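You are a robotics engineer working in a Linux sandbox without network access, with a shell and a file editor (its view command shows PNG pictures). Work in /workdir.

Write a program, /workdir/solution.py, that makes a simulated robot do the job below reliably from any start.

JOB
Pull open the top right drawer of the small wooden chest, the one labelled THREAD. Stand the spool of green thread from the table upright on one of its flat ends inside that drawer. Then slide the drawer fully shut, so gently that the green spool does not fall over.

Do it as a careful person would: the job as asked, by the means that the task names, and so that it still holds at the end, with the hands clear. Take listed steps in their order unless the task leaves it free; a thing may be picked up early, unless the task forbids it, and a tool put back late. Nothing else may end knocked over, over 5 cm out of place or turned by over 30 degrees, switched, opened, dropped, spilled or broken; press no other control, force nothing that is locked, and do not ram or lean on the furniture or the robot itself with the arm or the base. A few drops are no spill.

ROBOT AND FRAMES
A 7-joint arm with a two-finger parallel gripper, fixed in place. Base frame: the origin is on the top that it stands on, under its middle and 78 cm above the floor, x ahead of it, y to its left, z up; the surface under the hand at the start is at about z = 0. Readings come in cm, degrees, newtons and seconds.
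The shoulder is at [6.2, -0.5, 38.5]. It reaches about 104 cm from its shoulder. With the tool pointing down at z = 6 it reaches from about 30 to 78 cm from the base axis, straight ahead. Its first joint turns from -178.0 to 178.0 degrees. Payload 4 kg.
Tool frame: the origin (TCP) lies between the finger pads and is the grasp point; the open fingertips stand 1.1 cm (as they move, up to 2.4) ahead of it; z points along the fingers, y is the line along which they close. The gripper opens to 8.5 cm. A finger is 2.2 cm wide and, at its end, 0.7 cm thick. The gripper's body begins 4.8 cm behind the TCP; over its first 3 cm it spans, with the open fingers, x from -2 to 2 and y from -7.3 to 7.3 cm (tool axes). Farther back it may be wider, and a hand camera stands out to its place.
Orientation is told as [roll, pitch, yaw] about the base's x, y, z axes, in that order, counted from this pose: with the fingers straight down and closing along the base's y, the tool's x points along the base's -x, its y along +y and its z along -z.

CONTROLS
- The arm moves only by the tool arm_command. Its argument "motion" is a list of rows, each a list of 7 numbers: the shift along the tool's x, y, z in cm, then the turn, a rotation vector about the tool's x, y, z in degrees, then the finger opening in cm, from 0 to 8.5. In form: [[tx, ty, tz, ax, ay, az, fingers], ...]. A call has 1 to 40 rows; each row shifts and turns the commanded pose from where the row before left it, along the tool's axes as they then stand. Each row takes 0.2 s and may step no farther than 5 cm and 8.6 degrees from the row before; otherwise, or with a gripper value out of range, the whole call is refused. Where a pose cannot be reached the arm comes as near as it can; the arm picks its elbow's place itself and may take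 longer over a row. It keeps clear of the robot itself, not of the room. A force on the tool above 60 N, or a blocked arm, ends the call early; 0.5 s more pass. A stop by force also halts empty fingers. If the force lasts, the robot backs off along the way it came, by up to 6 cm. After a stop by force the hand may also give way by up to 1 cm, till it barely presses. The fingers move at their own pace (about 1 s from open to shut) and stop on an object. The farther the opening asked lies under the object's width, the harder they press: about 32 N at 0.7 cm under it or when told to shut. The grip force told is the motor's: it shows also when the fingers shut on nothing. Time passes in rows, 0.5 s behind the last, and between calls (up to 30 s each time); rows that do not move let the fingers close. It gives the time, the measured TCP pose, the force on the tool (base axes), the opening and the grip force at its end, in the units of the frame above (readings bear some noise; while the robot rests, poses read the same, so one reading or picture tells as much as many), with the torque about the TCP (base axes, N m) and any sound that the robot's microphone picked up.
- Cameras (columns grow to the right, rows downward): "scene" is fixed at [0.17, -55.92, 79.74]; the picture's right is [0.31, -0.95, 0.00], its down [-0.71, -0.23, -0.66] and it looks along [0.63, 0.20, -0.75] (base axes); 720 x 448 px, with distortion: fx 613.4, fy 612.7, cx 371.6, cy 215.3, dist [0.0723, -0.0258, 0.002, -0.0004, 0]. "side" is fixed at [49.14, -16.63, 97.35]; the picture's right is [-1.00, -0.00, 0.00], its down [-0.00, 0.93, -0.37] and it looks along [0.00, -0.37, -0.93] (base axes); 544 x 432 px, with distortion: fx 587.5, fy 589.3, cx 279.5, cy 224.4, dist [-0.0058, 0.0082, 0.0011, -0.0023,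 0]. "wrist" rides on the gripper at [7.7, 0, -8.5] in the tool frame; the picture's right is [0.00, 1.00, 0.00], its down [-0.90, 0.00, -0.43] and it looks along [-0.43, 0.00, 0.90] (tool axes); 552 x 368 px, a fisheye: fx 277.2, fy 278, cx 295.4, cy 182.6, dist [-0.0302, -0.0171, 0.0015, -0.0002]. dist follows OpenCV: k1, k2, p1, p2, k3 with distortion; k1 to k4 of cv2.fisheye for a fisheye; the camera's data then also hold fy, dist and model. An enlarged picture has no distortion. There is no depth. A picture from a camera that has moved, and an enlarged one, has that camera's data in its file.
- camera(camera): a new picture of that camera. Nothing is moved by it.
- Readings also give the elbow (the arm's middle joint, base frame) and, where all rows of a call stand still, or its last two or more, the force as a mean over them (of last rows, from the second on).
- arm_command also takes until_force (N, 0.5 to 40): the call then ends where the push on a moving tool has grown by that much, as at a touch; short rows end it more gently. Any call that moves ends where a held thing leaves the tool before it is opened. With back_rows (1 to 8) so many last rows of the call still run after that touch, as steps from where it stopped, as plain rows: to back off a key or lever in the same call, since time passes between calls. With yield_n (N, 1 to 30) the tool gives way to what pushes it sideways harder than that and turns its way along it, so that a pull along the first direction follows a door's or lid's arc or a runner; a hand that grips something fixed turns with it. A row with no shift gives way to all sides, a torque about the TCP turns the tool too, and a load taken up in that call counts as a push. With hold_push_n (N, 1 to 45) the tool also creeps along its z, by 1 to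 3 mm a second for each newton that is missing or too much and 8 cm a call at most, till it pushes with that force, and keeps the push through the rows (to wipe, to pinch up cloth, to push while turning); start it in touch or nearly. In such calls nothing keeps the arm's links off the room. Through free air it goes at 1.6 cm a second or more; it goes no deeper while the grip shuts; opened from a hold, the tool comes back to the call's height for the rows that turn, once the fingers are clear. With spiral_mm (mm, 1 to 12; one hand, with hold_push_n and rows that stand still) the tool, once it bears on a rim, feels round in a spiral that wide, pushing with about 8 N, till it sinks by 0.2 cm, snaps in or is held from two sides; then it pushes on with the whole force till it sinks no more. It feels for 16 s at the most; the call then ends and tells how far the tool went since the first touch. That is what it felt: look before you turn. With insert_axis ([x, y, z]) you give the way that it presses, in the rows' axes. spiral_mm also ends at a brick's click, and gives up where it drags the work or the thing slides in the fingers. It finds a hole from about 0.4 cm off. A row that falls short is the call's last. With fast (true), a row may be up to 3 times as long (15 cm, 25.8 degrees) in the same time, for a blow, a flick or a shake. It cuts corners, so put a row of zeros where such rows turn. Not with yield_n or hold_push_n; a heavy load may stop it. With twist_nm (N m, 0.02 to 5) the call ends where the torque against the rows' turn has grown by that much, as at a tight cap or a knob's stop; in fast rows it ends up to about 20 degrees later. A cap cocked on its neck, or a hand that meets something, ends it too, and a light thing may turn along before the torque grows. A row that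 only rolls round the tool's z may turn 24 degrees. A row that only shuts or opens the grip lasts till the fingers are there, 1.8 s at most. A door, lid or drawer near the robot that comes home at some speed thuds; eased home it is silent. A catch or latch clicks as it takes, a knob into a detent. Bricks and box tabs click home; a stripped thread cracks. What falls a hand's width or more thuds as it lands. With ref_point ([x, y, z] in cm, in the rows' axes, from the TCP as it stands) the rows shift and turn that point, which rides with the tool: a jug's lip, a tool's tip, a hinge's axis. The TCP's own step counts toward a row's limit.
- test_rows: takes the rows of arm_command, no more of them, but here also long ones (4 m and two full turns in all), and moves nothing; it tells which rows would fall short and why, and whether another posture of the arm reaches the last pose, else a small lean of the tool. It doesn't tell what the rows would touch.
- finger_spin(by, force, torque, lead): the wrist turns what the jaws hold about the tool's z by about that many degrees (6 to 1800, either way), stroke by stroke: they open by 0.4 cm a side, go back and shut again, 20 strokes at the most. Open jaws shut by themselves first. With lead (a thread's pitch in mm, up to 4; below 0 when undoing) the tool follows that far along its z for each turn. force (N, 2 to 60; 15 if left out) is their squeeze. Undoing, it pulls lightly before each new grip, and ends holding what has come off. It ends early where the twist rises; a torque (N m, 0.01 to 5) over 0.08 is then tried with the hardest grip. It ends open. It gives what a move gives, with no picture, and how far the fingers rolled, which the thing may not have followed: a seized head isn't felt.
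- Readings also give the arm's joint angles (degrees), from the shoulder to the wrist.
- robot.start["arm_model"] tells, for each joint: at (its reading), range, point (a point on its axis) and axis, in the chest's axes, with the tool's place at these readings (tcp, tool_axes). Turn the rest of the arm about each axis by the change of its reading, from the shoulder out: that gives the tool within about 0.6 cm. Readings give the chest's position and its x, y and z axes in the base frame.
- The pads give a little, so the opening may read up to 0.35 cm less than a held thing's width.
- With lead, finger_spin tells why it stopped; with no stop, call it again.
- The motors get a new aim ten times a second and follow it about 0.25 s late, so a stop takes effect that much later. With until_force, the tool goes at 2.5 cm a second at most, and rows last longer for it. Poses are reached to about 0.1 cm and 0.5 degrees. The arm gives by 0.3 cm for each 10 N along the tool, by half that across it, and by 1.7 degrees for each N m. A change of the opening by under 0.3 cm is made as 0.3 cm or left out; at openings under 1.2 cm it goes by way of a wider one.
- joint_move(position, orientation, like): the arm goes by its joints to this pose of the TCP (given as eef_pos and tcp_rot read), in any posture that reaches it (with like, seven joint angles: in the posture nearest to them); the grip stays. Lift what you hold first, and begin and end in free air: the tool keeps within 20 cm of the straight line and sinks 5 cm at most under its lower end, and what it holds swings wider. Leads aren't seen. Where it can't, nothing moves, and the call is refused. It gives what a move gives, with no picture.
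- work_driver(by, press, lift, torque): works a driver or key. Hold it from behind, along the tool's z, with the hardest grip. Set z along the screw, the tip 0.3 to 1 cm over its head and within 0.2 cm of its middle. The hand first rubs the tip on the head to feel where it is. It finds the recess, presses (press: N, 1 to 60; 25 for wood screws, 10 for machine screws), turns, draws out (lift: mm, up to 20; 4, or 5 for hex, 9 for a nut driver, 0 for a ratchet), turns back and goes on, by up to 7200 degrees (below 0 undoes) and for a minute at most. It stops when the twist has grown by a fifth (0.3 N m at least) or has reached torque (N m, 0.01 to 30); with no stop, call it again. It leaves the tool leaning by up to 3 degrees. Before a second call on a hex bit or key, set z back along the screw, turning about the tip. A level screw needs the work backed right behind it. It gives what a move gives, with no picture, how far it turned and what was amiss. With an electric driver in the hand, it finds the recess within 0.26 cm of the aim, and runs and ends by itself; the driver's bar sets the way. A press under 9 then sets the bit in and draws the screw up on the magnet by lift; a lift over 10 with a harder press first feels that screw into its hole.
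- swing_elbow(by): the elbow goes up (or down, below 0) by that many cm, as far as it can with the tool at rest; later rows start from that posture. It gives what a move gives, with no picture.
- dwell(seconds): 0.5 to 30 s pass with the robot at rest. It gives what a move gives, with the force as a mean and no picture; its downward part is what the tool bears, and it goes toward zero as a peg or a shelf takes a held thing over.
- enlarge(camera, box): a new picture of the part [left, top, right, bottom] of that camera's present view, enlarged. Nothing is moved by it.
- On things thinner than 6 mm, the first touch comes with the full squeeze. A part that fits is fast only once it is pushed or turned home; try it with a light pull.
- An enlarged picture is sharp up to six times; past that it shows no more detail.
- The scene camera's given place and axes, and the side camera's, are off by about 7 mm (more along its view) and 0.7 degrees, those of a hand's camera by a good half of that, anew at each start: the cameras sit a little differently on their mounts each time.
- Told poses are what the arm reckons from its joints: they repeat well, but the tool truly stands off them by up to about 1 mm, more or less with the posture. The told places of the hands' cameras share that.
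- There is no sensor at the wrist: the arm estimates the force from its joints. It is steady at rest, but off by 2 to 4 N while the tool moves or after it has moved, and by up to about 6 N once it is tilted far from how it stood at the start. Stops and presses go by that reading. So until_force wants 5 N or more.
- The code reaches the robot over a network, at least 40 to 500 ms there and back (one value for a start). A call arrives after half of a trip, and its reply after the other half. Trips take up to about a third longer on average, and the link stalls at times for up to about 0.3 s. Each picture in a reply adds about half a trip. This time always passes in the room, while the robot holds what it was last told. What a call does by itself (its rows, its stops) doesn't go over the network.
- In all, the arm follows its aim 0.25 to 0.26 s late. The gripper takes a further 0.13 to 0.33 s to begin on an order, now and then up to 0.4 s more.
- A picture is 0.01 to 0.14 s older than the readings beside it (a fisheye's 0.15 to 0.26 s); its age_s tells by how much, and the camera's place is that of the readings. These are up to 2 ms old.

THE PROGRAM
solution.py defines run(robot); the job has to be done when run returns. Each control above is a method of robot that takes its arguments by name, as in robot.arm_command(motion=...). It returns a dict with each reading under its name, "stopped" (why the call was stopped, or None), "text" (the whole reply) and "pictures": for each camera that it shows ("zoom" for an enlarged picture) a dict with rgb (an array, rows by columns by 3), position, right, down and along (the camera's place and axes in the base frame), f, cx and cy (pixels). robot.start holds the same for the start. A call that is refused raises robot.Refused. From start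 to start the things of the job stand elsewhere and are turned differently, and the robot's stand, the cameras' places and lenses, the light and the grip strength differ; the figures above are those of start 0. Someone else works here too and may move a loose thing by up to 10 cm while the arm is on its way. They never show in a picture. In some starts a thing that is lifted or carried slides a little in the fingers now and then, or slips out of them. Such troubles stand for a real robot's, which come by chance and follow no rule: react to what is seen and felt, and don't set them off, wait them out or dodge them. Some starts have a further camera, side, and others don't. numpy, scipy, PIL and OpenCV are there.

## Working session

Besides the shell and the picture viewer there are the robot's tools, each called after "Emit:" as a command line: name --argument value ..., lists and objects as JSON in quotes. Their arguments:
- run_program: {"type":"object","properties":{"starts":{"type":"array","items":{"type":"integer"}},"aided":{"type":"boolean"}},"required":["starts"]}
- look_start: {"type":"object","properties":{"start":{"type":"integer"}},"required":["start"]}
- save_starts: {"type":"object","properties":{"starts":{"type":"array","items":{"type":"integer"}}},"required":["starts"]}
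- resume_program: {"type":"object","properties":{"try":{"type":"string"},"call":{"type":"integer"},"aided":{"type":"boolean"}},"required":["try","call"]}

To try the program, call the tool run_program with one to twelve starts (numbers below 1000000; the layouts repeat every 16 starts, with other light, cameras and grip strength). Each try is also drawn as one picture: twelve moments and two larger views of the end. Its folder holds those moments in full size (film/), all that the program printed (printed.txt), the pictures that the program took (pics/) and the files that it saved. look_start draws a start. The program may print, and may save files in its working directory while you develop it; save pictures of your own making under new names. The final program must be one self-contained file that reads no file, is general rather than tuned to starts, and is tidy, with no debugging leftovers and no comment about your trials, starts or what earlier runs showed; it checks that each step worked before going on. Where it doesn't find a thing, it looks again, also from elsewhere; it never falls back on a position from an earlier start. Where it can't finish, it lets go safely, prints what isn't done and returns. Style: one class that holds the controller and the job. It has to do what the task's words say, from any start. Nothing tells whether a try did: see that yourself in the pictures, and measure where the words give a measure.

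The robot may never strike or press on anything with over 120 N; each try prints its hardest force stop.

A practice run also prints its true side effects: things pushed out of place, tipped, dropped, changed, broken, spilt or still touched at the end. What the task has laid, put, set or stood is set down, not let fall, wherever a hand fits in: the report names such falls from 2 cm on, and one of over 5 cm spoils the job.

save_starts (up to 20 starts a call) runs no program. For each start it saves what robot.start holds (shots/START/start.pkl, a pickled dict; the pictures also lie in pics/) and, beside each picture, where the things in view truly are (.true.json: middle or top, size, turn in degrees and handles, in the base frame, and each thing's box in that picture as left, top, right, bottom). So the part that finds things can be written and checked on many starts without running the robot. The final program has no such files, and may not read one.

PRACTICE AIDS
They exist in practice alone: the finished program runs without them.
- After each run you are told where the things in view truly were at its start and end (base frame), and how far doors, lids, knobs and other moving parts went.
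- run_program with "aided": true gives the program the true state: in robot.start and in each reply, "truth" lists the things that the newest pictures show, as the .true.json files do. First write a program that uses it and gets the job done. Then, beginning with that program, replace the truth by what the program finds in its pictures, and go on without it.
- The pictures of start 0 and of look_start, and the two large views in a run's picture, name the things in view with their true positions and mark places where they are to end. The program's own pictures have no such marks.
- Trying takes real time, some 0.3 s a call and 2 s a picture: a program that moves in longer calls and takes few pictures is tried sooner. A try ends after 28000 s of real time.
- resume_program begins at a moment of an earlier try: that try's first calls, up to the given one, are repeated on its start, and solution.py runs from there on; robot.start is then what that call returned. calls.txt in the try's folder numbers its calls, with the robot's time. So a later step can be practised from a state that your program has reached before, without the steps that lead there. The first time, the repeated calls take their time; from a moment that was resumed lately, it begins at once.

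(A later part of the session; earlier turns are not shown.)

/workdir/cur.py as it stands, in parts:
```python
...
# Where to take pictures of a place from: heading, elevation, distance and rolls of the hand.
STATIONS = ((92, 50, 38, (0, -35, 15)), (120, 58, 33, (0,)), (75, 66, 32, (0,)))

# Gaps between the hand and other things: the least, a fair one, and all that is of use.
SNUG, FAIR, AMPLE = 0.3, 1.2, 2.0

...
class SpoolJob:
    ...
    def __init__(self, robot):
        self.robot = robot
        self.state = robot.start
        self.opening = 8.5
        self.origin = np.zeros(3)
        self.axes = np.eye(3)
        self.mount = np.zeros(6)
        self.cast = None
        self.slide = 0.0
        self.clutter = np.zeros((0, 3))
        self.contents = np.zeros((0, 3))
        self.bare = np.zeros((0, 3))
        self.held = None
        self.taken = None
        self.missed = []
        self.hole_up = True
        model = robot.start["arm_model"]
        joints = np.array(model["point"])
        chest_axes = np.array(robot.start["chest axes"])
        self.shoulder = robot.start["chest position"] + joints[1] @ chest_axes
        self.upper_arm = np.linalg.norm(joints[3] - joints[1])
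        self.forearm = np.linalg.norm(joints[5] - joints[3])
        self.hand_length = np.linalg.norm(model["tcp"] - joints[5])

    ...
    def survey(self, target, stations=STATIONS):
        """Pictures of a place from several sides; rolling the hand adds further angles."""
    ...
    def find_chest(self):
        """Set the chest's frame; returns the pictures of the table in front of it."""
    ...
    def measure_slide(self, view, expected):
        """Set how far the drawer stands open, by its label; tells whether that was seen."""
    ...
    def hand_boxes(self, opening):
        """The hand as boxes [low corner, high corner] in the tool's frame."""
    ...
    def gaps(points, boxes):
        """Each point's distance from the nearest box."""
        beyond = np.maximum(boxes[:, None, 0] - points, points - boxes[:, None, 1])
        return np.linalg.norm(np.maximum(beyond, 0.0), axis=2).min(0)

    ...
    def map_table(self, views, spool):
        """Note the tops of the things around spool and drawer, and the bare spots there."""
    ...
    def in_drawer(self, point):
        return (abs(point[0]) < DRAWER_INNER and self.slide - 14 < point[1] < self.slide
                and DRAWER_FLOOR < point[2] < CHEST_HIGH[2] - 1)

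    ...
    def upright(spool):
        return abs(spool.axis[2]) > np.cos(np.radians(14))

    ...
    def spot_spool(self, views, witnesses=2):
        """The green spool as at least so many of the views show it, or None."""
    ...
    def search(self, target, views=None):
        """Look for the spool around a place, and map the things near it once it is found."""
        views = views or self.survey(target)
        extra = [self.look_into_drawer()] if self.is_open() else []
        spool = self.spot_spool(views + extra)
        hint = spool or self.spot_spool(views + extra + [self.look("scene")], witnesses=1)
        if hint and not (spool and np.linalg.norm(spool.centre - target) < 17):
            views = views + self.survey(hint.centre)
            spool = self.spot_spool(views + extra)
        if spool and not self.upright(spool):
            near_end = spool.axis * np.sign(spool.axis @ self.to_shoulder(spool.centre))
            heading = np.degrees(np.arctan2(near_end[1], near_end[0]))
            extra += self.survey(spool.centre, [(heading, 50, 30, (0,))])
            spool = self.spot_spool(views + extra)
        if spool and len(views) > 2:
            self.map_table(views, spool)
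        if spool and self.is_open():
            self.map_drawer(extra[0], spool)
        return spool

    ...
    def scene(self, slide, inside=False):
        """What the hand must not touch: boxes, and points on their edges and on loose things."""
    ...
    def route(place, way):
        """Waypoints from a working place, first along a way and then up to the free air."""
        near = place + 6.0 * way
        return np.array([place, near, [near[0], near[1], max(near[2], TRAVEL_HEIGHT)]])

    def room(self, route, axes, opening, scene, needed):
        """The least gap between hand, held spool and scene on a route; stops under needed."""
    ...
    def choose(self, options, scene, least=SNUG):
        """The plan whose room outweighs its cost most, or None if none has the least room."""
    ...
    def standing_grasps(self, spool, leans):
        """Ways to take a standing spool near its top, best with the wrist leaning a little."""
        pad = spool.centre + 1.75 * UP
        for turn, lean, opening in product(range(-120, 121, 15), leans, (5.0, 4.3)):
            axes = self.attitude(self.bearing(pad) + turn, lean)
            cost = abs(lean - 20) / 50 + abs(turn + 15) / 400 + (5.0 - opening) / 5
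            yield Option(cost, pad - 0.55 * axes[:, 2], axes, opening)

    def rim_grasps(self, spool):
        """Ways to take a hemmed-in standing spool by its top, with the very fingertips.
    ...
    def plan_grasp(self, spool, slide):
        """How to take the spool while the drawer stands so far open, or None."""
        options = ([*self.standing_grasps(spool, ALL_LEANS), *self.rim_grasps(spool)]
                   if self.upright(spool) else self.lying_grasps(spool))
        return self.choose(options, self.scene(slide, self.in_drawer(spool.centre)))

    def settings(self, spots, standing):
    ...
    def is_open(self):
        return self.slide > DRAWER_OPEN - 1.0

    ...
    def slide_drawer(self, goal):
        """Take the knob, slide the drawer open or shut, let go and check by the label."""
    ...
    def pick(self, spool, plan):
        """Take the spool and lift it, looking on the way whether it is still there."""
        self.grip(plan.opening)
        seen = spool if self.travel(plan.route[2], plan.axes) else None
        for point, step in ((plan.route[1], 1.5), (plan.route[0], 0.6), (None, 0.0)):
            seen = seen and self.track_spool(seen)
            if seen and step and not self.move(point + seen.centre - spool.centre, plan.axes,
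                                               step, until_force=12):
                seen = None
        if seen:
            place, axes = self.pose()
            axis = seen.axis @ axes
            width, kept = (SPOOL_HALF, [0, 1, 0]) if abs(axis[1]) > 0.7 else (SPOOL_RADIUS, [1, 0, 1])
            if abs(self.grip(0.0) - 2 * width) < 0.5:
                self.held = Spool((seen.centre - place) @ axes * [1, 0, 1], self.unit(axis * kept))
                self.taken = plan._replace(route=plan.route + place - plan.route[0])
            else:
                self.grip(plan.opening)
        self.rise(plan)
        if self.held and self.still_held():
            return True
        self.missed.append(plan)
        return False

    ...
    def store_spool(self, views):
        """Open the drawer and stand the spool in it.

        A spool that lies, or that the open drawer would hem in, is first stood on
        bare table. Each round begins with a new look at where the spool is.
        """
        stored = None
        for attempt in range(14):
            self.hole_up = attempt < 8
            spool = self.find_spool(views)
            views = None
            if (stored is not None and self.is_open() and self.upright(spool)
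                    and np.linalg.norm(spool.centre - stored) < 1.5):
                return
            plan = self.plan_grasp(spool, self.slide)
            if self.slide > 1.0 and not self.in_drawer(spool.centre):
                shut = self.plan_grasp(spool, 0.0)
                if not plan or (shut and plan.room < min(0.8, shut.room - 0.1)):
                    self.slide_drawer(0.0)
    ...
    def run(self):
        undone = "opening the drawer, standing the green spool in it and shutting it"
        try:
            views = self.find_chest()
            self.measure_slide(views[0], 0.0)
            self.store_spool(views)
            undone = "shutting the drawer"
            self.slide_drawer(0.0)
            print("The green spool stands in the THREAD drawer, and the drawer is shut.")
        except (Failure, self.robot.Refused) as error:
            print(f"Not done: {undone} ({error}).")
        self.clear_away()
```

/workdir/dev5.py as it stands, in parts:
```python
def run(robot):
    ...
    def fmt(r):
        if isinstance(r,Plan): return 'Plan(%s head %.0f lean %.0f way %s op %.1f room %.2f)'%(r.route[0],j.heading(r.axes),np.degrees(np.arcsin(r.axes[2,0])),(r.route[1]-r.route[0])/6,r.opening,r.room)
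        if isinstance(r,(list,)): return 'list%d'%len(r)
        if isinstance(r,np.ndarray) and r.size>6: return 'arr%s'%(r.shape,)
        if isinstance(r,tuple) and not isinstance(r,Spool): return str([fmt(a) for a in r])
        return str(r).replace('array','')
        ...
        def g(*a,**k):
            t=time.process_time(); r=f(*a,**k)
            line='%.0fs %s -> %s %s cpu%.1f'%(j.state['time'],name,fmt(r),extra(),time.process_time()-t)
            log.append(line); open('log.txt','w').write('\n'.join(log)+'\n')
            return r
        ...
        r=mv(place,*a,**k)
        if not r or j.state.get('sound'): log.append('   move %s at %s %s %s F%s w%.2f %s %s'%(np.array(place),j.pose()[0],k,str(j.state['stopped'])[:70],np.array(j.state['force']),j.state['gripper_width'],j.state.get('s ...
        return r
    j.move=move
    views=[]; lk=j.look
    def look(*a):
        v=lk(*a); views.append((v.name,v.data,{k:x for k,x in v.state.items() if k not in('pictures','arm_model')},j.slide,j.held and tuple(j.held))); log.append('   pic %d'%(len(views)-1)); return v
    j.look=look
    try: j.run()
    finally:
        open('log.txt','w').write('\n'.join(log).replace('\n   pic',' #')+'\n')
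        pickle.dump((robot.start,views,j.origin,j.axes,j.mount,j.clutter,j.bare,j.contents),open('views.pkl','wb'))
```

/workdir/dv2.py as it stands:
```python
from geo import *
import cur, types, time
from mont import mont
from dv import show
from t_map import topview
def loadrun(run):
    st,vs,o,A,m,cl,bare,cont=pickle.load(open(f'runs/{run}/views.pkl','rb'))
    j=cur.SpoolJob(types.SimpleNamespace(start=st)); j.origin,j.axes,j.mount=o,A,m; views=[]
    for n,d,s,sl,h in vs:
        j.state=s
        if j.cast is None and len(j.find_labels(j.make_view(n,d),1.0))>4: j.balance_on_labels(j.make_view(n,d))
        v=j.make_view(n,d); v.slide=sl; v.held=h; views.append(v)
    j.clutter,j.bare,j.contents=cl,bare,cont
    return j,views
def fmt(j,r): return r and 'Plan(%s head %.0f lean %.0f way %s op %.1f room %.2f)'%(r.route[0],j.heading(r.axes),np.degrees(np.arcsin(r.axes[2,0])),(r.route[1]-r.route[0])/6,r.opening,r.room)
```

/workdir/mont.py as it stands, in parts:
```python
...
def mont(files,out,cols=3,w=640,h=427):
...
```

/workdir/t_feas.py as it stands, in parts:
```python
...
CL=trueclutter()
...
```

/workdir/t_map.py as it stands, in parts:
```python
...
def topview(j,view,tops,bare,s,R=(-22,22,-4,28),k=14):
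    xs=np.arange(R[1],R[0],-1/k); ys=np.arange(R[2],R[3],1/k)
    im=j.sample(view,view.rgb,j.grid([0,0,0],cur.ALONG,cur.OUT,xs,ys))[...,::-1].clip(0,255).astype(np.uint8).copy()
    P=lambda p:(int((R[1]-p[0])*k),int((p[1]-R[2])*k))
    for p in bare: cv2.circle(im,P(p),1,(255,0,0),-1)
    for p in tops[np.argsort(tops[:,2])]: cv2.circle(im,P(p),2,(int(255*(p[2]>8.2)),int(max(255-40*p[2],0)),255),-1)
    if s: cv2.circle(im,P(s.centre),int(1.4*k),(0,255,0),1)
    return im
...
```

```bash
cd /workdir; cat > t9.py <<'E'
from t_feas import *
np.set_printoptions(precision=2,suppress=True,linewidth=200)
j,v=loadrun('015_start28')
ims=[]
for a in (1,5,10,15):
    vs=v[a:a+5]; s=j.spot_spool(vs); j.map_table(vs,s)
    ims.append(topview(j,vs[-1],j.clutter,j.bare,s,R=(-32,12,-20,12)))
    C=j.clutter; j.clutter=CL; p=j.plan_grasp(s,0); j.clutter=C
    print(s,fmt(j,p))
    if p:
        b,pts=j.scene(0); h=j.hand_boxes(p.opening); g=j.gaps((pts-p.route[0])@p.axes,h); k=np.argsort(g)[:40]; k=k[g[k]<0.3]; print(np.c_[pts[k],g[k]][::4])
mont(ims,'view/m.jpg',2,616,448)
E
python3 t9.py
```

```text
Spool(centre=array([-9.49, -5.42,  2.15]), axis=array([0., 0., 1.])) Plan([-10.01  -5.04   5.5 ] head 13 lean -15 way [0. 0. 1.] op 4.4 room 0.52)
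[[ -9.15  -8.31   5.     0.  ]
 [-11.95  -7.51   9.     0.  ]
 [ -9.15  -7.91   9.     0.  ]
 [-11.15  -7.51   7.5    0.  ]
 [-11.55  -6.31   8.5    0.  ]
 [ -9.15  -7.91   5.     0.  ]
 [ -9.15  -7.91   6.     0.  ]
 [-12.35  -7.11  10.     0.  ]
 [-12.35  -7.51   9.     0.  ]
 [-11.15  -7.91   7.5    0.02]]
Spool(centre=array([-9.54, -5.47,  2.15]), axis=array([0., 0., 1.])) Plan([-10.06  -5.09   5.5 ] head 13 lean -15 way [0. 0. 1.] op 4.4 room 0.56)
[[-11.17  -7.54   9.5    0.  ]
 [ -9.17  -8.34   5.     0.  ]
 [-12.37  -7.54   9.     0.  ]
 [-12.37  -7.14  10.     0.  ]
 [ -9.97  -3.14  10.5    0.  ]
 [-11.57  -6.34  10.5    0.  ]
 [-11.17  -7.14   9.     0.  ]
 [-11.57  -7.14   8.     0.  ]
 [-10.77  -3.54  11.     0.  ]
 [ -9.97  -3.14   3.5    0.  ]]
Spool(centre=array([-9.48, -5.41,  2.15]), axis=array([0., 0., 1.])) Plan([-10.    -5.02   5.5 ] head 13 lean -15 way [0. 0. 1.] op 4.4 room 0.51)
[[-11.14  -7.11   9.5    0.  ]
 [-11.14  -7.51   7.5    0.  ]
 [-11.54  -6.71   8.5    0.  ]
 [-11.14  -7.11  10.5    0.  ]
 [-11.54  -7.51   9.     0.  ]
 [-11.54  -6.31   9.5    0.  ]
 [-11.54  -7.91   9.     0.  ]
 [-12.34  -7.91   9.5    0.1 ]
 [-11.54  -7.11   7.5    0.14]
 [-11.54  -8.31   9.5    0.24]]
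Spool(centre=array([-9.51, -5.45,  2.15]), axis=array([0., 0., 1.])) Plan([-10.03  -5.07   5.5 ] head 13 lean -15 way [0. 0. 1.] op 4.4 room 0.54)
[[ -9.16  -7.93   8.     0.  ]
 [-11.56  -7.13   9.     0.  ]
 [-12.36  -7.53   9.     0.  ]
 [-11.16  -7.93   8.5    0.  ]
 [-11.56  -6.73  10.     0.  ]
 [-11.56  -7.13  10.     0.  ]
 [-11.56  -6.33  10.5    0.  ]
 [ -9.16  -8.33   5.     0.  ]
 [-11.56  -7.93  10.     0.09]
 [-12.76  -7.93  11.     0.12]]
```

View /workdir/view/m.jpg

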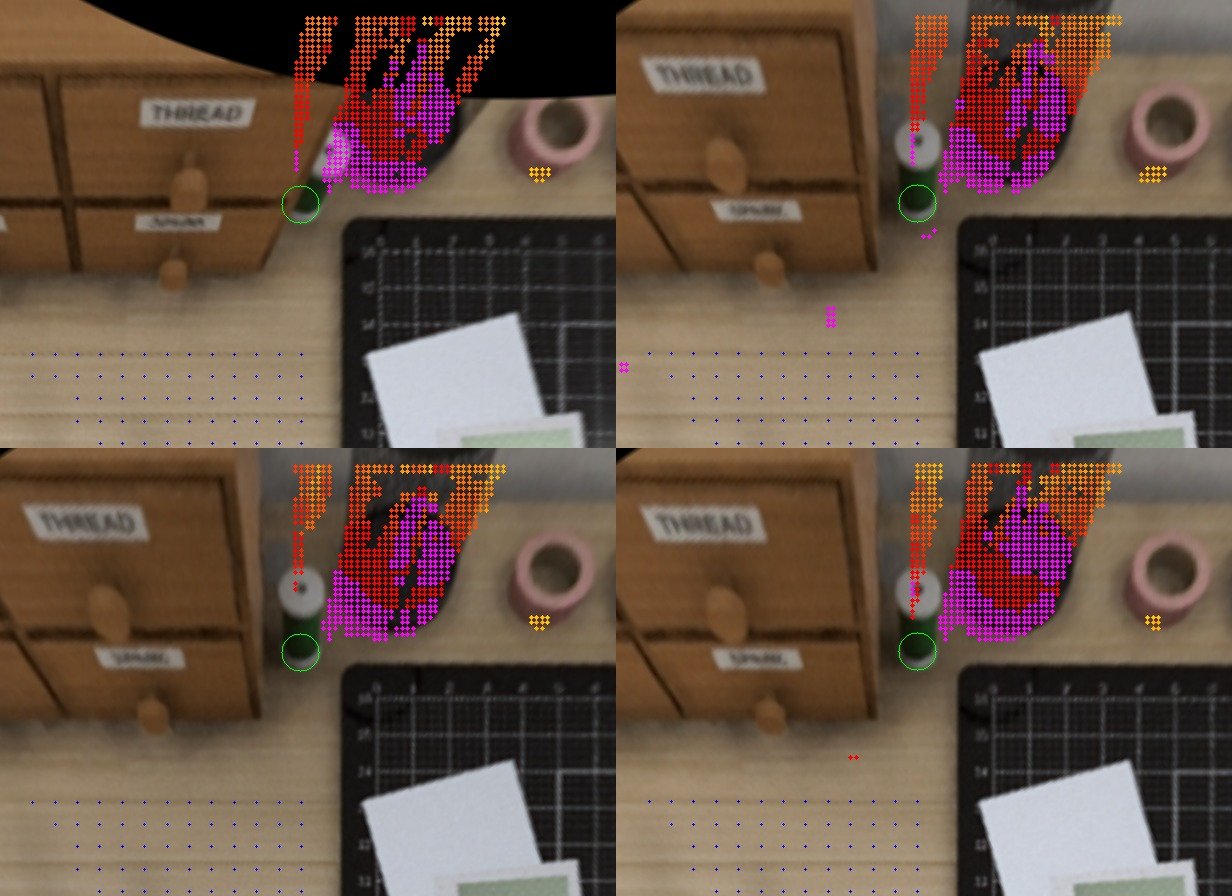

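```bash
cd /workdir; python3 - <<'E'
p='src/a_head.py'; s=open(p).read()
s=s.replace("""(75, 66, 32, (0,)))
""","""(75, 66, 32, (0,)))
STEEP_STATIONS = ((100, 90, 32, (0,)), (165, 72, 32, (0,)), (60, 78, 32, (0,)), (110, 65, 32, (0,)))
""")
open(p,'w').write(s)
p='src/h_steps.py'; s=open(p).read()
s=s.replace("""            stored = None
            if plan and self.pick(spool, plan):
""","""            stored = None
            if plan is None:
                views = self.survey(spool.centre, STEEP_STATIONS + STATIONS[1:])
            elif self.pick(spool, plan):
""")
open(p,'w').write(s)
E
./build.sh empty.py cur.py; sed 's/    try: j.run()/    _fs=j.find_spool; cnt=[0]\n    def fs(*a):\n        cnt[0]+=1\n        if cnt[0]>5: raise Failure("dev stop")\n        return _fs(*a)\n    j.find_spool=fs\n    try: j.run()/' dev5.py > dev6.py; ./build.sh dev6.py; python3 -c "import solution"
```

```text
(no output)
```

Emit:
resume_program --try "009_start28" --call 22

```text
start 28: the program ran to its end; ended at 333 s after 134 calls; force stops 1, the hardest at 60 N; side effects: none; picture: runs/016_start28/film.png
truly, at the start (base frame, cm): thread drawer middle [-1.3, -82.9, 9.1], slid to 0.0 (shut 0.0, open 10.5); thread spool middle [-1.3, -69.1, 2.2], turned 165.0 degrees; black birthday card middle [-18.4, -42.5, 0.6], its own corners [[-13.6, -40.3, 0.6], [-21.6, -38.3, 0.6], [-23.2, -44.7, 0.6], [-15.2, -46.7, 0.6]], 100% lying open; left clip middle [-9.9, -31.6, 4.2], turned to 62.0 degrees (shut 0.0, open 95.0); right clip middle [-19.5, -27.8, 3.6], turned to 96.0 degrees (shut 0.0, open 95.0); champagne powder tub middle [-14.6, -29.7, 2.7], turned 158.0 degrees; buttons tub left clip middle [-37.4, -47.3, 4.1], turned to -0.0 degrees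 (shut 0.0, open 95.0); buttons tub lid middle [-40.3, -50.2, 3.9], turned -135.0 degrees; green dandelion panel middle [-2.8, -49.6, 0.7], its own corners [[3.8, -47.8, 0.7], [-2.0, -42.8, 0.7], [-9.4, -51.5, 0.7], [-3.6, -56.5, 0.7]], 100% lying open; flower mug sticker middle [-1.7, -46.7, 0.8], turned 135.0 degrees; floral paper panel middle [-2.6, -49.6, 0.7], its own corners [[5.5, -47.5, 0.6], [-2.4, -41.3, 0.6], [-10.6, -51.8, 0.7], [-2.8, -58.0, 0.7]], 100% lying open; white tape roll middle [-29.3, -60.5, 0.7], turned 135.0 degrees; white card layer middle [-4.3, -56.4, 0.6], its own corners [[3.9, -53.0, 0.7], [-5.5, -47.7, 0.6], [-12.4, -59.8, 0.6], [-3.0, -65.2, 0.6]], 100% lying open; buttons clip tub middle [-40.3, -50.2, 2.1], turned -135.0 degrees; buttons tub right clip middle [-43.2, -53.1, 4.1], turned to -0.0 degrees (shut 0.0, open 95.0); pink tape roll middle [-23.0, -66.8, 0.7], turned 135.0 degrees
truly, at the end (base frame, cm): thread drawer middle [5.7, -75.9, 9.1], slid to 9.89 (shut 0.0, open 10.5); thread spool middle [6.3, -75.3, 9.9], turned -79.0 degrees; thread drawer top [4.4, -77.2, 7.7], turned 135.0 degrees; thread spool middle [2.6, -79.0, 9.9], turned 135.0 degrees; clips drawer middle [7.7, -92.0, 9.1], slid to 0.0 (shut 0.0, open 10.5); glue stick middle [19.8, -72.1, 4.9], turned 135.0 degrees; spare drawer middle [-1.3, -82.9, 2.5], slid to 0.0 (shut 0.0, open 10.5); ink blending tool middle [15.2, -66.8, 3.4], turned 135.0 degrees; tags drawer middle [7.7, -92.0, 2.5], slid to 0.0 (shut 0.0, open 10.5); spare gift tag middle [4.6, -91.4, 1.1], its own corners [[4.9, -87.8, 1.1], [0.0, -92.8, 1.1], [3.3, -96.0, 1.1], [8.2, -91.1, 1.1]], 100% lying open; spare gift tag middle [8.3, -95.1, 1.1], its own corners [[8.6, -91.5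, 1.1], [3.7, -96.4, 1.1], [6.9, -99.7, 1.1], [11.9, -94.8, 1.1]], 100% lying open; pen pot middle [-16.4, -75.0, 4.9], turned 134.0 degrees; sage ink lid middle [18.7, -56.9, 1.3], turned 140.0 degrees; white card layer middle [-4.3, -56.4, 0.6], its own corners [[3.9, -53.0, 0.7], [-5.5, -47.7, 0.6], [-12.4, -59.8, 0.6], [-3.0, -65.2, 0.6]], 100% lying open; buttons drawer middle [16.8, -101.0, 9.1], slid to 0.0 (shut 0.0, open 10.5); coral ink lid middle [26.9, -65.1, 1.3], turned 131.0 degrees
truly, parts that move: thread drawer slides from 0 (shut) to 105 (open) mm: 0 at the start, 0 to 98.9 on the way, 98.9 at the end; left clip turns from 0 (shut) to 95 (open) degrees: 62 at the start, 62 to 62 on the way, 62 at the end; right clip turns from 0 (shut) to 95 (open) degrees: 96 at the start, 96 to 96 on the way, 96 at the end; buttons tub left clip turns from 0 (shut) to 95 (open) degrees: -0 at the start, -0 to -0 on the way, -0 at the end; buttons tub right clip turns from 0 (shut) to 95 (open) degrees: -0 at the start, -0 to -0 on the way, -0 at the end; clips drawer slides from 0 (shut) to 105 (open) mm: 0 at the start, 0 to 0 on the way, 0 at the end; spare drawer slides from 0 (shut) to 105 (open) mm: 0 at the start, 0 to 0 on the way, 0 at the end; tags drawer slides from 0 (shut) to 105 (open) mm: 0 at the start, 0 to 0 on the way, 0 at the end
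['stopped', 'text', 'time', 'eef_pos', 'tcp_rot', 'force', 'wrist_torque', 'gripper_width', 'finger_force', 'joint angles', 'elbow', 'chest position', 'chest axes', 'taken', 'pictures', 'arm_model']
Not done: opening the drawer, standing the green spool in it and shutting it (dev stop).
```

```bash
cd /workdir; cut -c1-220 runs/016_start28/log.txt | head -50
```

```text
   pic 0 # 1 # 2 # 3 # 4
70s unflip -> None [-94.  13.  -2. 108.   1.  29.  -0.] cpu0.0 # 5
74s find_chest -> list6 [  2.75 -78.93   0.  ] -45.1 [ 0.31  0.31 -0.52  0.5   0.11 -0.05] cpu1.4
74s measure_slide -> True 0.05 cpu0.0
74s spot_spool -> Spool(centre=([-9.49, -5.47,  2.15]), axis=([0., 0., 1.]))  cpu1.1
74s map_table -> None 1296 99 cpu2.6
74s plan_grasp -> None  cpu6.5 # 6 # 7 # 8 # 9 # 10 # 11
104s spot_spool -> Spool(centre=([-9.43, -5.32,  2.15]), axis=([0., 0., 1.]))  cpu0.4
104s map_table -> None 627 92 cpu2.6
104s plan_grasp -> Plan([-10.08  -5.29   5.61] head -3 lean -24 way [-0.41  0.02  0.91] op 3.9 room 1.22)  cpu3.1 # 12
117s track_spool -> Spool(centre=([-9.43, -5.37,  2.15]), axis=([0., 0., 1.]))  cpu0.1 # 13
122s track_spool -> Spool(centre=([-9.33, -5.37,  2.15]), axis=([0., 0., 1.]))  cpu0.0
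   move [-9.98 -5.34  5.61] at [-10.88  -5.31   8.13] {'until_force': 12} stopped in row 8: the force on the tool passed its limit at 60 N (the  F[-1.2  0.2  2.5] w3.92  
129s pick -> False  cpu0.2 # 14 # 15 # 16 # 17
147s unflip -> None [-92.  13.   1. 108.  -2.  28.   3.] cpu0.0 # 18
150s spot_spool -> Spool(centre=([-9.49, -5.51,  2.15]), axis=([0., 0., 1.]))  cpu1.2
150s map_table -> None 1221 90 cpu2.0
150s plan_grasp -> None  cpu5.4 # 19 # 20 # 21 # 22 # 23 # 24
179s spot_spool -> Spool(centre=([-9.42, -5.36,  2.15]), axis=([0., 0., 1.]))  cpu0.6
179s map_table -> None 682 93 cpu3.1
179s plan_grasp -> Plan([-9.98 -5.05  5.5 ] head 21 lean -15 way [0. 0. 1.] op 4.4 room 0.55)  cpu4.5 # 25
193s track_spool -> Spool(centre=([-9.52, -5.36,  2.15]), axis=([0., 0., 1.]))  cpu0.1 # 26
198s track_spool -> Spool(centre=([-9.42, -5.31,  2.15]), axis=([0., 0., 1.]))  cpu0.1 # 27
202s track_spool -> Spool(centre=([-9.37, -5.36,  2.15]), axis=([0., 0., 1.]))  cpu0.1 # 28
210s still_held -> True Spool(centre=([0.46, 0.  , 3.37]), axis=([-0.28, -0.  , -0.96])) cpu0.1
210s pick -> True  cpu0.3
210s plan_on_table -> Plan([-7.44 18.28  5.52] head -161 lean -16 way [0. 0. 1.] op 4.0 room 1.98)  cpu0.3 # 29
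220s still_held -> True Spool(centre=([0.46, 0.  , 3.37]), axis=([-0.28, -0.  , -0.96])) cpu0.1
   move [-7.44 18.28  4.62] at [-7.51 18.3   5.77] {'until_force': 6} stopped in row 14: the force on the tool changed by as much as was ask F[-0.3  0.9  1.8] w2.55  
231s touch_down -> None [-7.51 18.3   5.77] cpu0.0
239s release -> [-7.97 18.16  2.4 ]  cpu0.0 # 30 # 31 # 32 # 33
258s unflip -> None [-94.  13.  -1. 108.  -0.  28.   1.] cpu0.0 # 34
261s spot_spool -> Spool(centre=([-7.38, 16.79,  2.15]), axis=([0., 0., 1.]))  cpu0.6
261s map_table -> None 594 78 cpu2.0
261s plan_grasp -> Plan([-7.57 16.83  4.42] head 169 lean 20 way [0. 0. 1.] op 5.0 room 2.00)  cpu0.1
261s knob_plan -> Plan([ 0.    3.11 11.01] head 90 lean 45 way [0.   0.71 0.71] op 4.5 room 1.20)  cpu0.0 # 35
284s measure_slide -> True 9.94 cpu0.0 # 36
289s map_drawer -> None 75 [ -1.5  -11.44  12.  ] [ 1.8  -8.74 12.  ] cpu0.0 # 37
294s track_spool -> Spool(centre=([-7.38, 16.84,  2.15]), axis=([0., 0., 1.]))  cpu0.1 # 38
299s track_spool -> Spool(centre=([-7.43, 16.84,  2.15]), axis=([0., 0., 1.]))  cpu0.1 # 39
303s track_spool -> Spool(centre=([-7.48, 16.79,  2.15]), axis=([0., 0., 1.]))  cpu0.1 # 40
311s still_held -> True Spool(centre=([-0.69, -0.  ,  2.25]), axis=([ 0.34, -0.  , -0.94])) cpu0.0
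311s pick -> True  cpu0.3
311s plan_in_drawer -> Plan([-0.03  5.26 12.2 ] head 106 lean 20 way [0. 0. 1.] op 4.2 room 0.96)  cpu0.9 # 41
317s still_held -> True Spool(centre=([-0.77, -0.  ,  2.31]), axis=([ 0.34, -0.  , -0.94])) cpu0.1
   move [-0.03  5.26 11.3 ] at [-0.01  5.11 12.14] {'until_force': 6} stopped in row 16: the force on the tool changed by as much as was ask F[0.2 0.8 2.4] w2.75  
325s touch_down -> None [-0.01  5.11 12.14] cpu0.0
332s release -> [0.01 5.05 9.7 ]  cpu0.0
```

View /workdir/runs/016_start28/film.png

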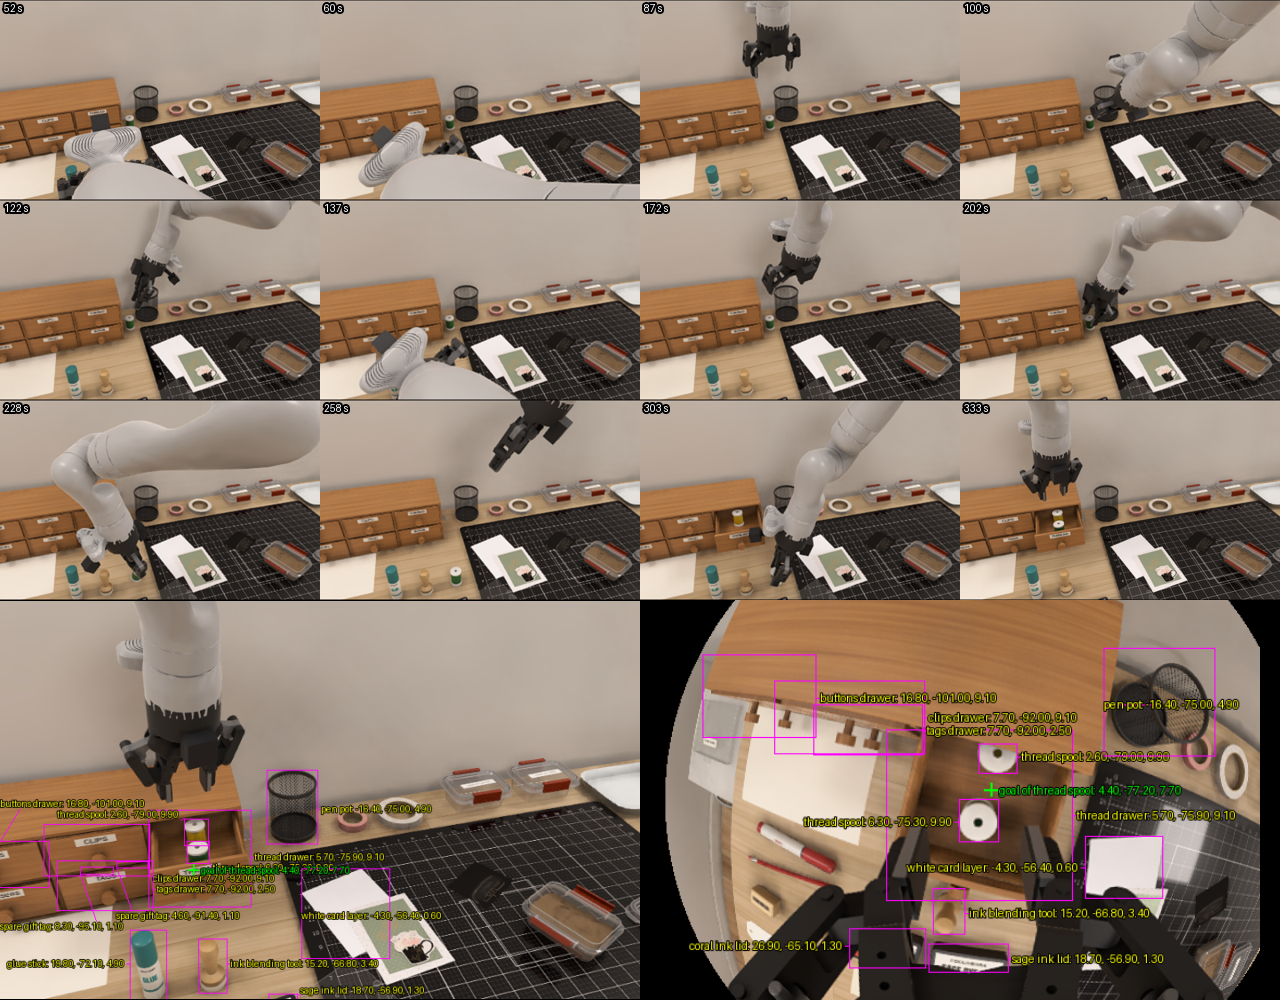

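```bash
cd /workdir; cat > t9.py <<'E'
from t_feas import *
np.set_printoptions(precision=2,suppress=True,linewidth=200)
j,v=loadrun('016_start28')
ims=[]
for a,b in ((6,12),(19,25),(1,12),(14,25)):
    vs=v[a:b]; s=j.spot_spool(vs); j.map_table(vs,s)
    im=topview(j,v[6],j.clutter,j.bare,s,R=(-28,2,-18,4),k=20); cv2.circle(im,(int((2+16.2)*20),int((18-10.64)*20)),80,(255,255,0),1); ims.append(im)
    p=j.plan_grasp(s,0); C=j.clutter; j.clutter=CL
    print(s,fmt(j,p),p and j.room(p.route,p.axes,p.opening,j.scene(0),-1))
ims+=[np.clip(v[i].rgb[...,::-1],0,255).astype(np.uint8) for i in (6,7)]
mont(ims,'view/m.jpg',2,600,440)
for i in range(12,15): print(v[i].state['text'][:300])
E
python3 t9.py
```

```text
Spool(centre=array([-9.43, -5.32,  2.15]), axis=array([0., 0., 1.])) Plan([-10.08  -5.29   5.61] head -3 lean -24 way [-0.41  0.02  0.91] op 3.9 room 1.22) 0.0
Spool(centre=array([-9.42, -5.36,  2.15]), axis=array([0., 0., 1.])) Plan([-9.98 -5.05  5.5 ] head 21 lean -15 way [0. 0. 1.] op 4.4 room 0.55) 0.1936497255751357
Spool(centre=array([-9.43, -5.37,  2.15]), axis=array([0., 0., 1.])) None None
Spool(centre=array([-9.44, -5.35,  2.15]), axis=array([0., 0., 1.])) Plan([-10.01  -5.04   5.5 ] head 21 lean -15 way [0. 0. 1.] op 4.4 room 0.37) 0.2057830623474839
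time: 117.4
eef_pos: [-9.8, -73.7, 19.53]
tcp_rot: [0.4, -23.9, -48.1]
force: [0.8, -0.1, 0.9]
mean force: [0.7, 0.03, 0.7]
wrist_torque: [0.03, 0.05, 0.05]
gripper_width: 3.92
finger_force: 0.1
joint angles: [-97.7, 70.2, 49.3, 39.4, -70.0, 79.1, -97.4]
elbow: [-0.11, -39.31, 52.3]
joints allow a t
time: 122.1
eef_pos: [-9.76, -73.81, 11.08]
tcp_rot: [0.1, -24.1, -47.9]
force: [-0.6, -1.7, 0.9]
mean force: [-0.88, -1.79, 0.8]
wrist_torque: [0.38, -0.11, 0.2]
gripper_width: 3.92
finger_force: 0.1
joint angles: [-97.5, 75.8, 46.2, 42.7, -71.8, 71.5, -92.3]
elbow: [-0.01, -40.49, 48.41]
joints al
time: 134.4
eef_pos: [23.65, -56.72, 20.98]
tcp_rot: [-0.2, 51.7, 47.1]
force: [0.1, -2.3, 2.7]
mean force: [0.36, -1.95, 2.97]
wrist_torque: [0.21, -0.35, -0.21]
gripper_width: 8.53
finger_force: 0.0
joint angles: [-12.0, 73.6, 73.7, 93.3, -28.0, 35.5, -61.4]
elbow: [45.39, -9.4, 49.8]
joints allow
```

View /workdir/view/m.jpg

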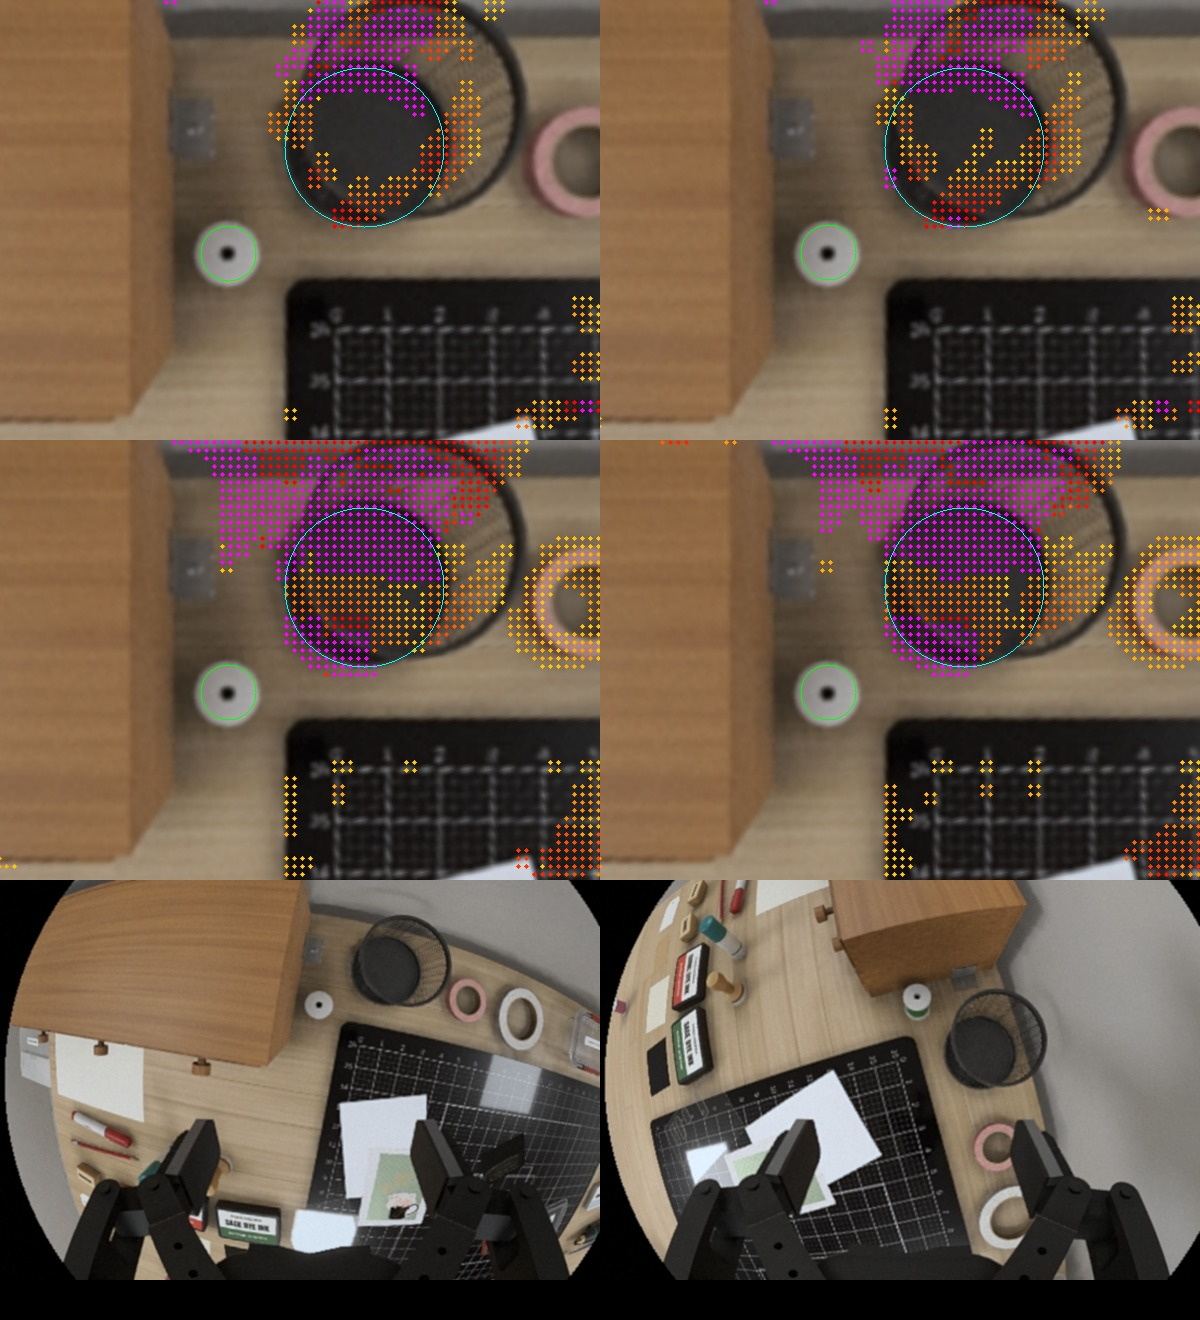

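```bash
cd /workdir; cat > t9.py <<'E'
from t_feas import *
np.set_printoptions(precision=2,suppress=True,linewidth=200)
j,v=loadrun('016_start28')
for idx in (range(1,10),range(14,23),range(1,12),range(14,25),[*range(1,6),*range(19,23)],[*range(14,19),*range(6,10)]):
    vs=[v[i] for i in idx]; s=j.spot_spool(vs); j.map_table(vs,s)
    p=j.choose([*j.standing_grasps(s,cur.ALL_LEANS),*j.rim_grasps(s)],j.scene(0),0.1); C=j.clutter; j.clutter=CL
    print(list(idx),s.centre,fmt(j,p),p and j.room(p.route,p.axes,p.opening,j.scene(0),-1))
E
python3 t9.py
```

```text
[1, 2, 3, 4, 5, 6, 7, 8, 9] [-9.43 -5.37  2.15] Plan([-10.05  -5.18   5.5 ] head -147 lean 15 way [0. 0. 1.] op 4.4 room 0.13) 0.12646153359328238
[14, 15, 16, 17, 18, 19, 20, 21, 22] [-9.44 -5.35  2.15] Plan([-10.01  -5.04   5.5 ] head 21 lean -15 way [0. 0. 1.] op 4.4 room 0.37) 0.2057830623474839
[1, 2, 3, 4, 5, 6, 7, 8, 9, 10, 11] [-9.43 -5.37  2.15] Plan([-10.05  -5.18   5.5 ] head -147 lean 15 way [0. 0. 1.] op 4.4 room 0.13) 0.12646153359328238
[14, 15, 16, 17, 18, 19, 20, 21, 22, 23, 24] [-9.44 -5.35  2.15] Plan([-10.01  -5.04   5.5 ] head 21 lean -15 way [0. 0. 1.] op 4.4 room 0.37) 0.2057830623474839
[1, 2, 3, 4, 5, 19, 20, 21, 22] [-9.44 -5.35  2.15] Plan([-10.01  -5.04   5.5 ] head 21 lean -15 way [0. 0. 1.] op 4.4 room 0.37) 0.2057830623474839
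[14, 15, 16, 17, 18, 6, 7, 8, 9] [-9.47 -5.37  2.15] Plan([-9.98 -4.98  5.5 ] head 13 lean -15 way [0. 0. 1.] op 4.4 room 0.25) 0.5062272385124138
```

```bash
cd /workdir; python3 - <<'E'
def sub(p,a,b):
    s=open(p).read(); assert a in s,(p,a); open(p,'w').write(s.replace(a,b))
sub('src/h_steps.py',"""            if plan is None:
                views = self.survey(spool.centre, STEEP_STATIONS + STATIONS[1:])
            elif self.pick(spool, plan):
""","""            if plan is None:
                self.hemmed_in = True
            elif self.pick(spool, plan):
                self.hemmed_in = False
""")
sub('src/h_steps.py',"(plan.route[0], 0.6), (None","(plan.route[0], 0.3), (None")
sub('src/a_head.py',"        self.hole_up = True\n","        self.hole_up = True\n        self.hemmed_in = False\n")
sub('src/a_head.py',"STEEP_STATIONS = ((100, 90, 32, (0,)), (165, 72, 32, (0,)), (60, 78, 32, (0,)), (110, 65, 32, (0,)))",
 "STEEP_STATIONS = ((100, 90, 32, (0,)), (165, 72, 32, (0,)),\n                  (60, 78, 32, (0,)), (110, 65, 32, (0,)))")
sub('src/f_spool.py',"""        if spool and not self.upright(spool):
            near_end""","""        if spool and self.hemmed_in:
            views = views + self.survey(spool.centre, STEEP_STATIONS)
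            spool = self.spot_spool(views + extra)
        if spool and not self.upright(spool):
            near_end""")
sub('src/g_plan.py',"""        return self.choose(options, self.scene(slide, self.in_drawer(spool.centre)))
""","""        scene = self.scene(slide, self.in_drawer(spool.centre))
        return self.choose(options, scene, GRAZING if self.hemmed_in else SNUG)
""")
sub('src/a_head.py',"""# Gaps between the hand and other things: the least, a fair one, and all that is of use.
SNUG, FAIR, AMPLE = 0.3, 1.2, 2.0""","""# Gaps between the hand and other things, from a last resort to all that is of use.
GRAZING, SNUG, FAIR, AMPLE = 0.1, 0.3, 1.2, 2.0""")
sub('src/h_steps.py',"""        undone = "opening the drawer, standing the green spool in it and shutting it"
        try:
            views = self.find_chest()
            self.measure_slide(views[0], 0.0)
            self.store_spool(views)
            undone = "shutting the drawer"
            self.slide_drawer(0.0)
            print("The green spool stands in the THREAD drawer, and the drawer is shut.")
        except (Failure, self.robot.Refused) as error:
            print(f"Not done: {undone} ({error}).")
""","""        \"\"\"Do the job, or as much of it as can be done.\"\"\"
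        steps = ["opening the drawer", "standing the green spool in it", "shutting the drawer"]
        stored = False
        try:
            views = self.find_chest()
            self.measure_slide(views[0], 0.0)
            self.store_spool(views)
            stored = True
            self.slide_drawer(0.0)
            print("The green spool stands in the THREAD drawer, and the drawer is shut.")
        except (Failure, self.robot.Refused) as error:
            done = 2 if stored else int(self.is_open())
            print(f"Not done: {', '.join(steps[done:])} ({error}).")
""")
E
./build.sh empty.py cur.py; ./build.sh dev5.py; awk 'length>100{print FILENAME": "FNR": "length}' src/*.py
```

```text
src/d_chest.py: 144: 101
src/e_room.py: 127: 102
src/e_room.py: 134: 102
src/g_plan.py: 49: 105
src/g_plan.py: 105: 101
src/h_steps.py: 13: 103
src/h_steps.py: 94: 102
src/h_steps.py: 178: 104
```

Emit:
resume_program --try "009_start28" --call 22

```text
start 28: the program ran to its end; ended at 327 s after 131 calls; force stops 0; side effects: none; picture: runs/017_start28/film.png
truly, at the start (base frame, cm): thread drawer middle [-1.3, -82.9, 9.1], slid to 0.0 (shut 0.0, open 10.5); thread spool middle [-1.3, -69.1, 2.2], turned 165.0 degrees; black birthday card middle [-18.4, -42.5, 0.6], its own corners [[-13.6, -40.3, 0.6], [-21.6, -38.3, 0.6], [-23.2, -44.7, 0.6], [-15.2, -46.7, 0.6]], 100% lying open; left clip middle [-9.9, -31.6, 4.2], turned to 62.0 degrees (shut 0.0, open 95.0); right clip middle [-19.5, -27.8, 3.6], turned to 96.0 degrees (shut 0.0, open 95.0); champagne powder tub middle [-14.6, -29.7, 2.7], turned 158.0 degrees; buttons tub left clip middle [-37.4, -47.3, 4.1], turned to -0.0 degrees (shut 0.0, open 95.0); buttons tub lid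 middle [-40.3, -50.2, 3.9], turned -135.0 degrees; green dandelion panel middle [-2.8, -49.6, 0.7], its own corners [[3.8, -47.8, 0.7], [-2.0, -42.8, 0.7], [-9.4, -51.5, 0.7], [-3.6, -56.5, 0.7]], 100% lying open; flower mug sticker middle [-1.7, -46.7, 0.8], turned 135.0 degrees; floral paper panel middle [-2.6, -49.6, 0.7], its own corners [[5.5, -47.5, 0.6], [-2.4, -41.3, 0.6], [-10.6, -51.8, 0.7], [-2.8, -58.0, 0.7]], 100% lying open; white tape roll middle [-29.3, -60.5, 0.7], turned 135.0 degrees; white card layer middle [-4.3, -56.4, 0.6], its own corners [[3.9, -53.0, 0.7], [-5.5, -47.7, 0.6], [-12.4, -59.8, 0.6], [-3.0, -65.2, 0.6]], 100% lying open; buttons clip tub middle [-40.3, -50.2, 2.1], turned -135.0 degrees; buttons tub right clip middle [-43.2, -53.1, 4.1], turned to -0.0 degrees (shut 0.0, open 95.0); pink tape roll middle [-23.0, -66.8, 0.7], turned 135.0 degrees
truly, at the end (base frame, cm): thread drawer middle [-1.3, -82.9, 9.1], slid to 0.0 (shut 0.0, open 10.5); thread spool middle [-0.6, -82.2, 9.9], turned 130.0 degrees; clips drawer middle [7.7, -92.0, 9.1], slid to 0.0 (shut 0.0, open 10.5); glue stick middle [19.8, -72.1, 4.9], turned 135.0 degrees; spare drawer middle [-1.3, -82.9, 2.5], slid to 0.0 (shut 0.0, open 10.5); ink blending tool middle [15.2, -66.8, 3.4], turned 135.0 degrees; tags drawer middle [7.7, -92.0, 2.5], slid to 0.0 (shut 0.0, open 10.5); spare gift tag middle [4.6, -91.4, 1.1], its own corners [[4.9, -87.8, 1.1], [0.0, -92.8, 1.1], [3.3, -96.0, 1.1], [8.2, -91.1, 1.1]], 100% lying open; pen pot middle [-16.3, -75.0, 4.9], turned 135.0 degrees; spare gift tag middle [8.3, -95.1, 1.1], its own corners [[8.6, -91.5, 1.1], [3.7, -96.4, 1.1], [6.9, -99.7, 1.1], [11.9, -94.8, 1.1]], 100% lying open; sage ink lid middle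 [18.7, -56.9, 1.3], turned 140.0 degrees; white card layer middle [-4.3, -56.4, 0.6], its own corners [[3.9, -53.0, 0.7], [-5.5, -47.7, 0.6], [-12.4, -59.8, 0.6], [-3.0, -65.2, 0.6]], 100% lying open; buttons drawer middle [16.8, -101.0, 9.1], slid to 0.0 (shut 0.0, open 10.5); coral ink lid middle [26.9, -65.1, 1.3], turned 131.0 degrees; sage ink pad middle [18.7, -56.9, 0.8], turned 140.0 degrees; coral ink pad middle [26.9, -65.1, 0.8], turned 131.0 degrees
truly, parts that move: thread drawer slides from 0 (shut) to 105 (open) mm: 0 at the start, 0 to 99 on the way, 0 at the end; left clip turns from 0 (shut) to 95 (open) degrees: 62 at the start, 62 to 62 on the way, 62 at the end; right clip turns from 0 (shut) to 95 (open) degrees: 96 at the start, 96 to 96 on the way, 96 at the end; buttons tub left clip turns from 0 (shut) to 95 (open) degrees: -0 at the start, -0 to -0 on the way, -0 at the end; buttons tub right clip turns from 0 (shut) to 95 (open) degrees: -0 at the start, -0 to -0 on the way, -0 at the end; clips drawer slides from 0 (shut) to 105 (open) mm: 0 at the start, 0 to 0 on the way, 0 at the end; spare drawer slides from 0 (shut) to 105 (open) mm: 0 at the start, 0 to 0 on the way, 0 at the end; tags drawer slides from 0 (shut) to 105 (open) mm: 0 at the start, 0 to 0 on the way, 0 at the end
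['stopped', 'text', 'time', 'eef_pos', 'tcp_rot', 'force', 'wrist_torque', 'gripper_width', 'finger_force', 'joint angles', 'elbow', 'chest position', 'chest axes', 'taken', 'pictures', 'arm_model']
The green spool stands in the THREAD drawer, and the drawer is shut.
```

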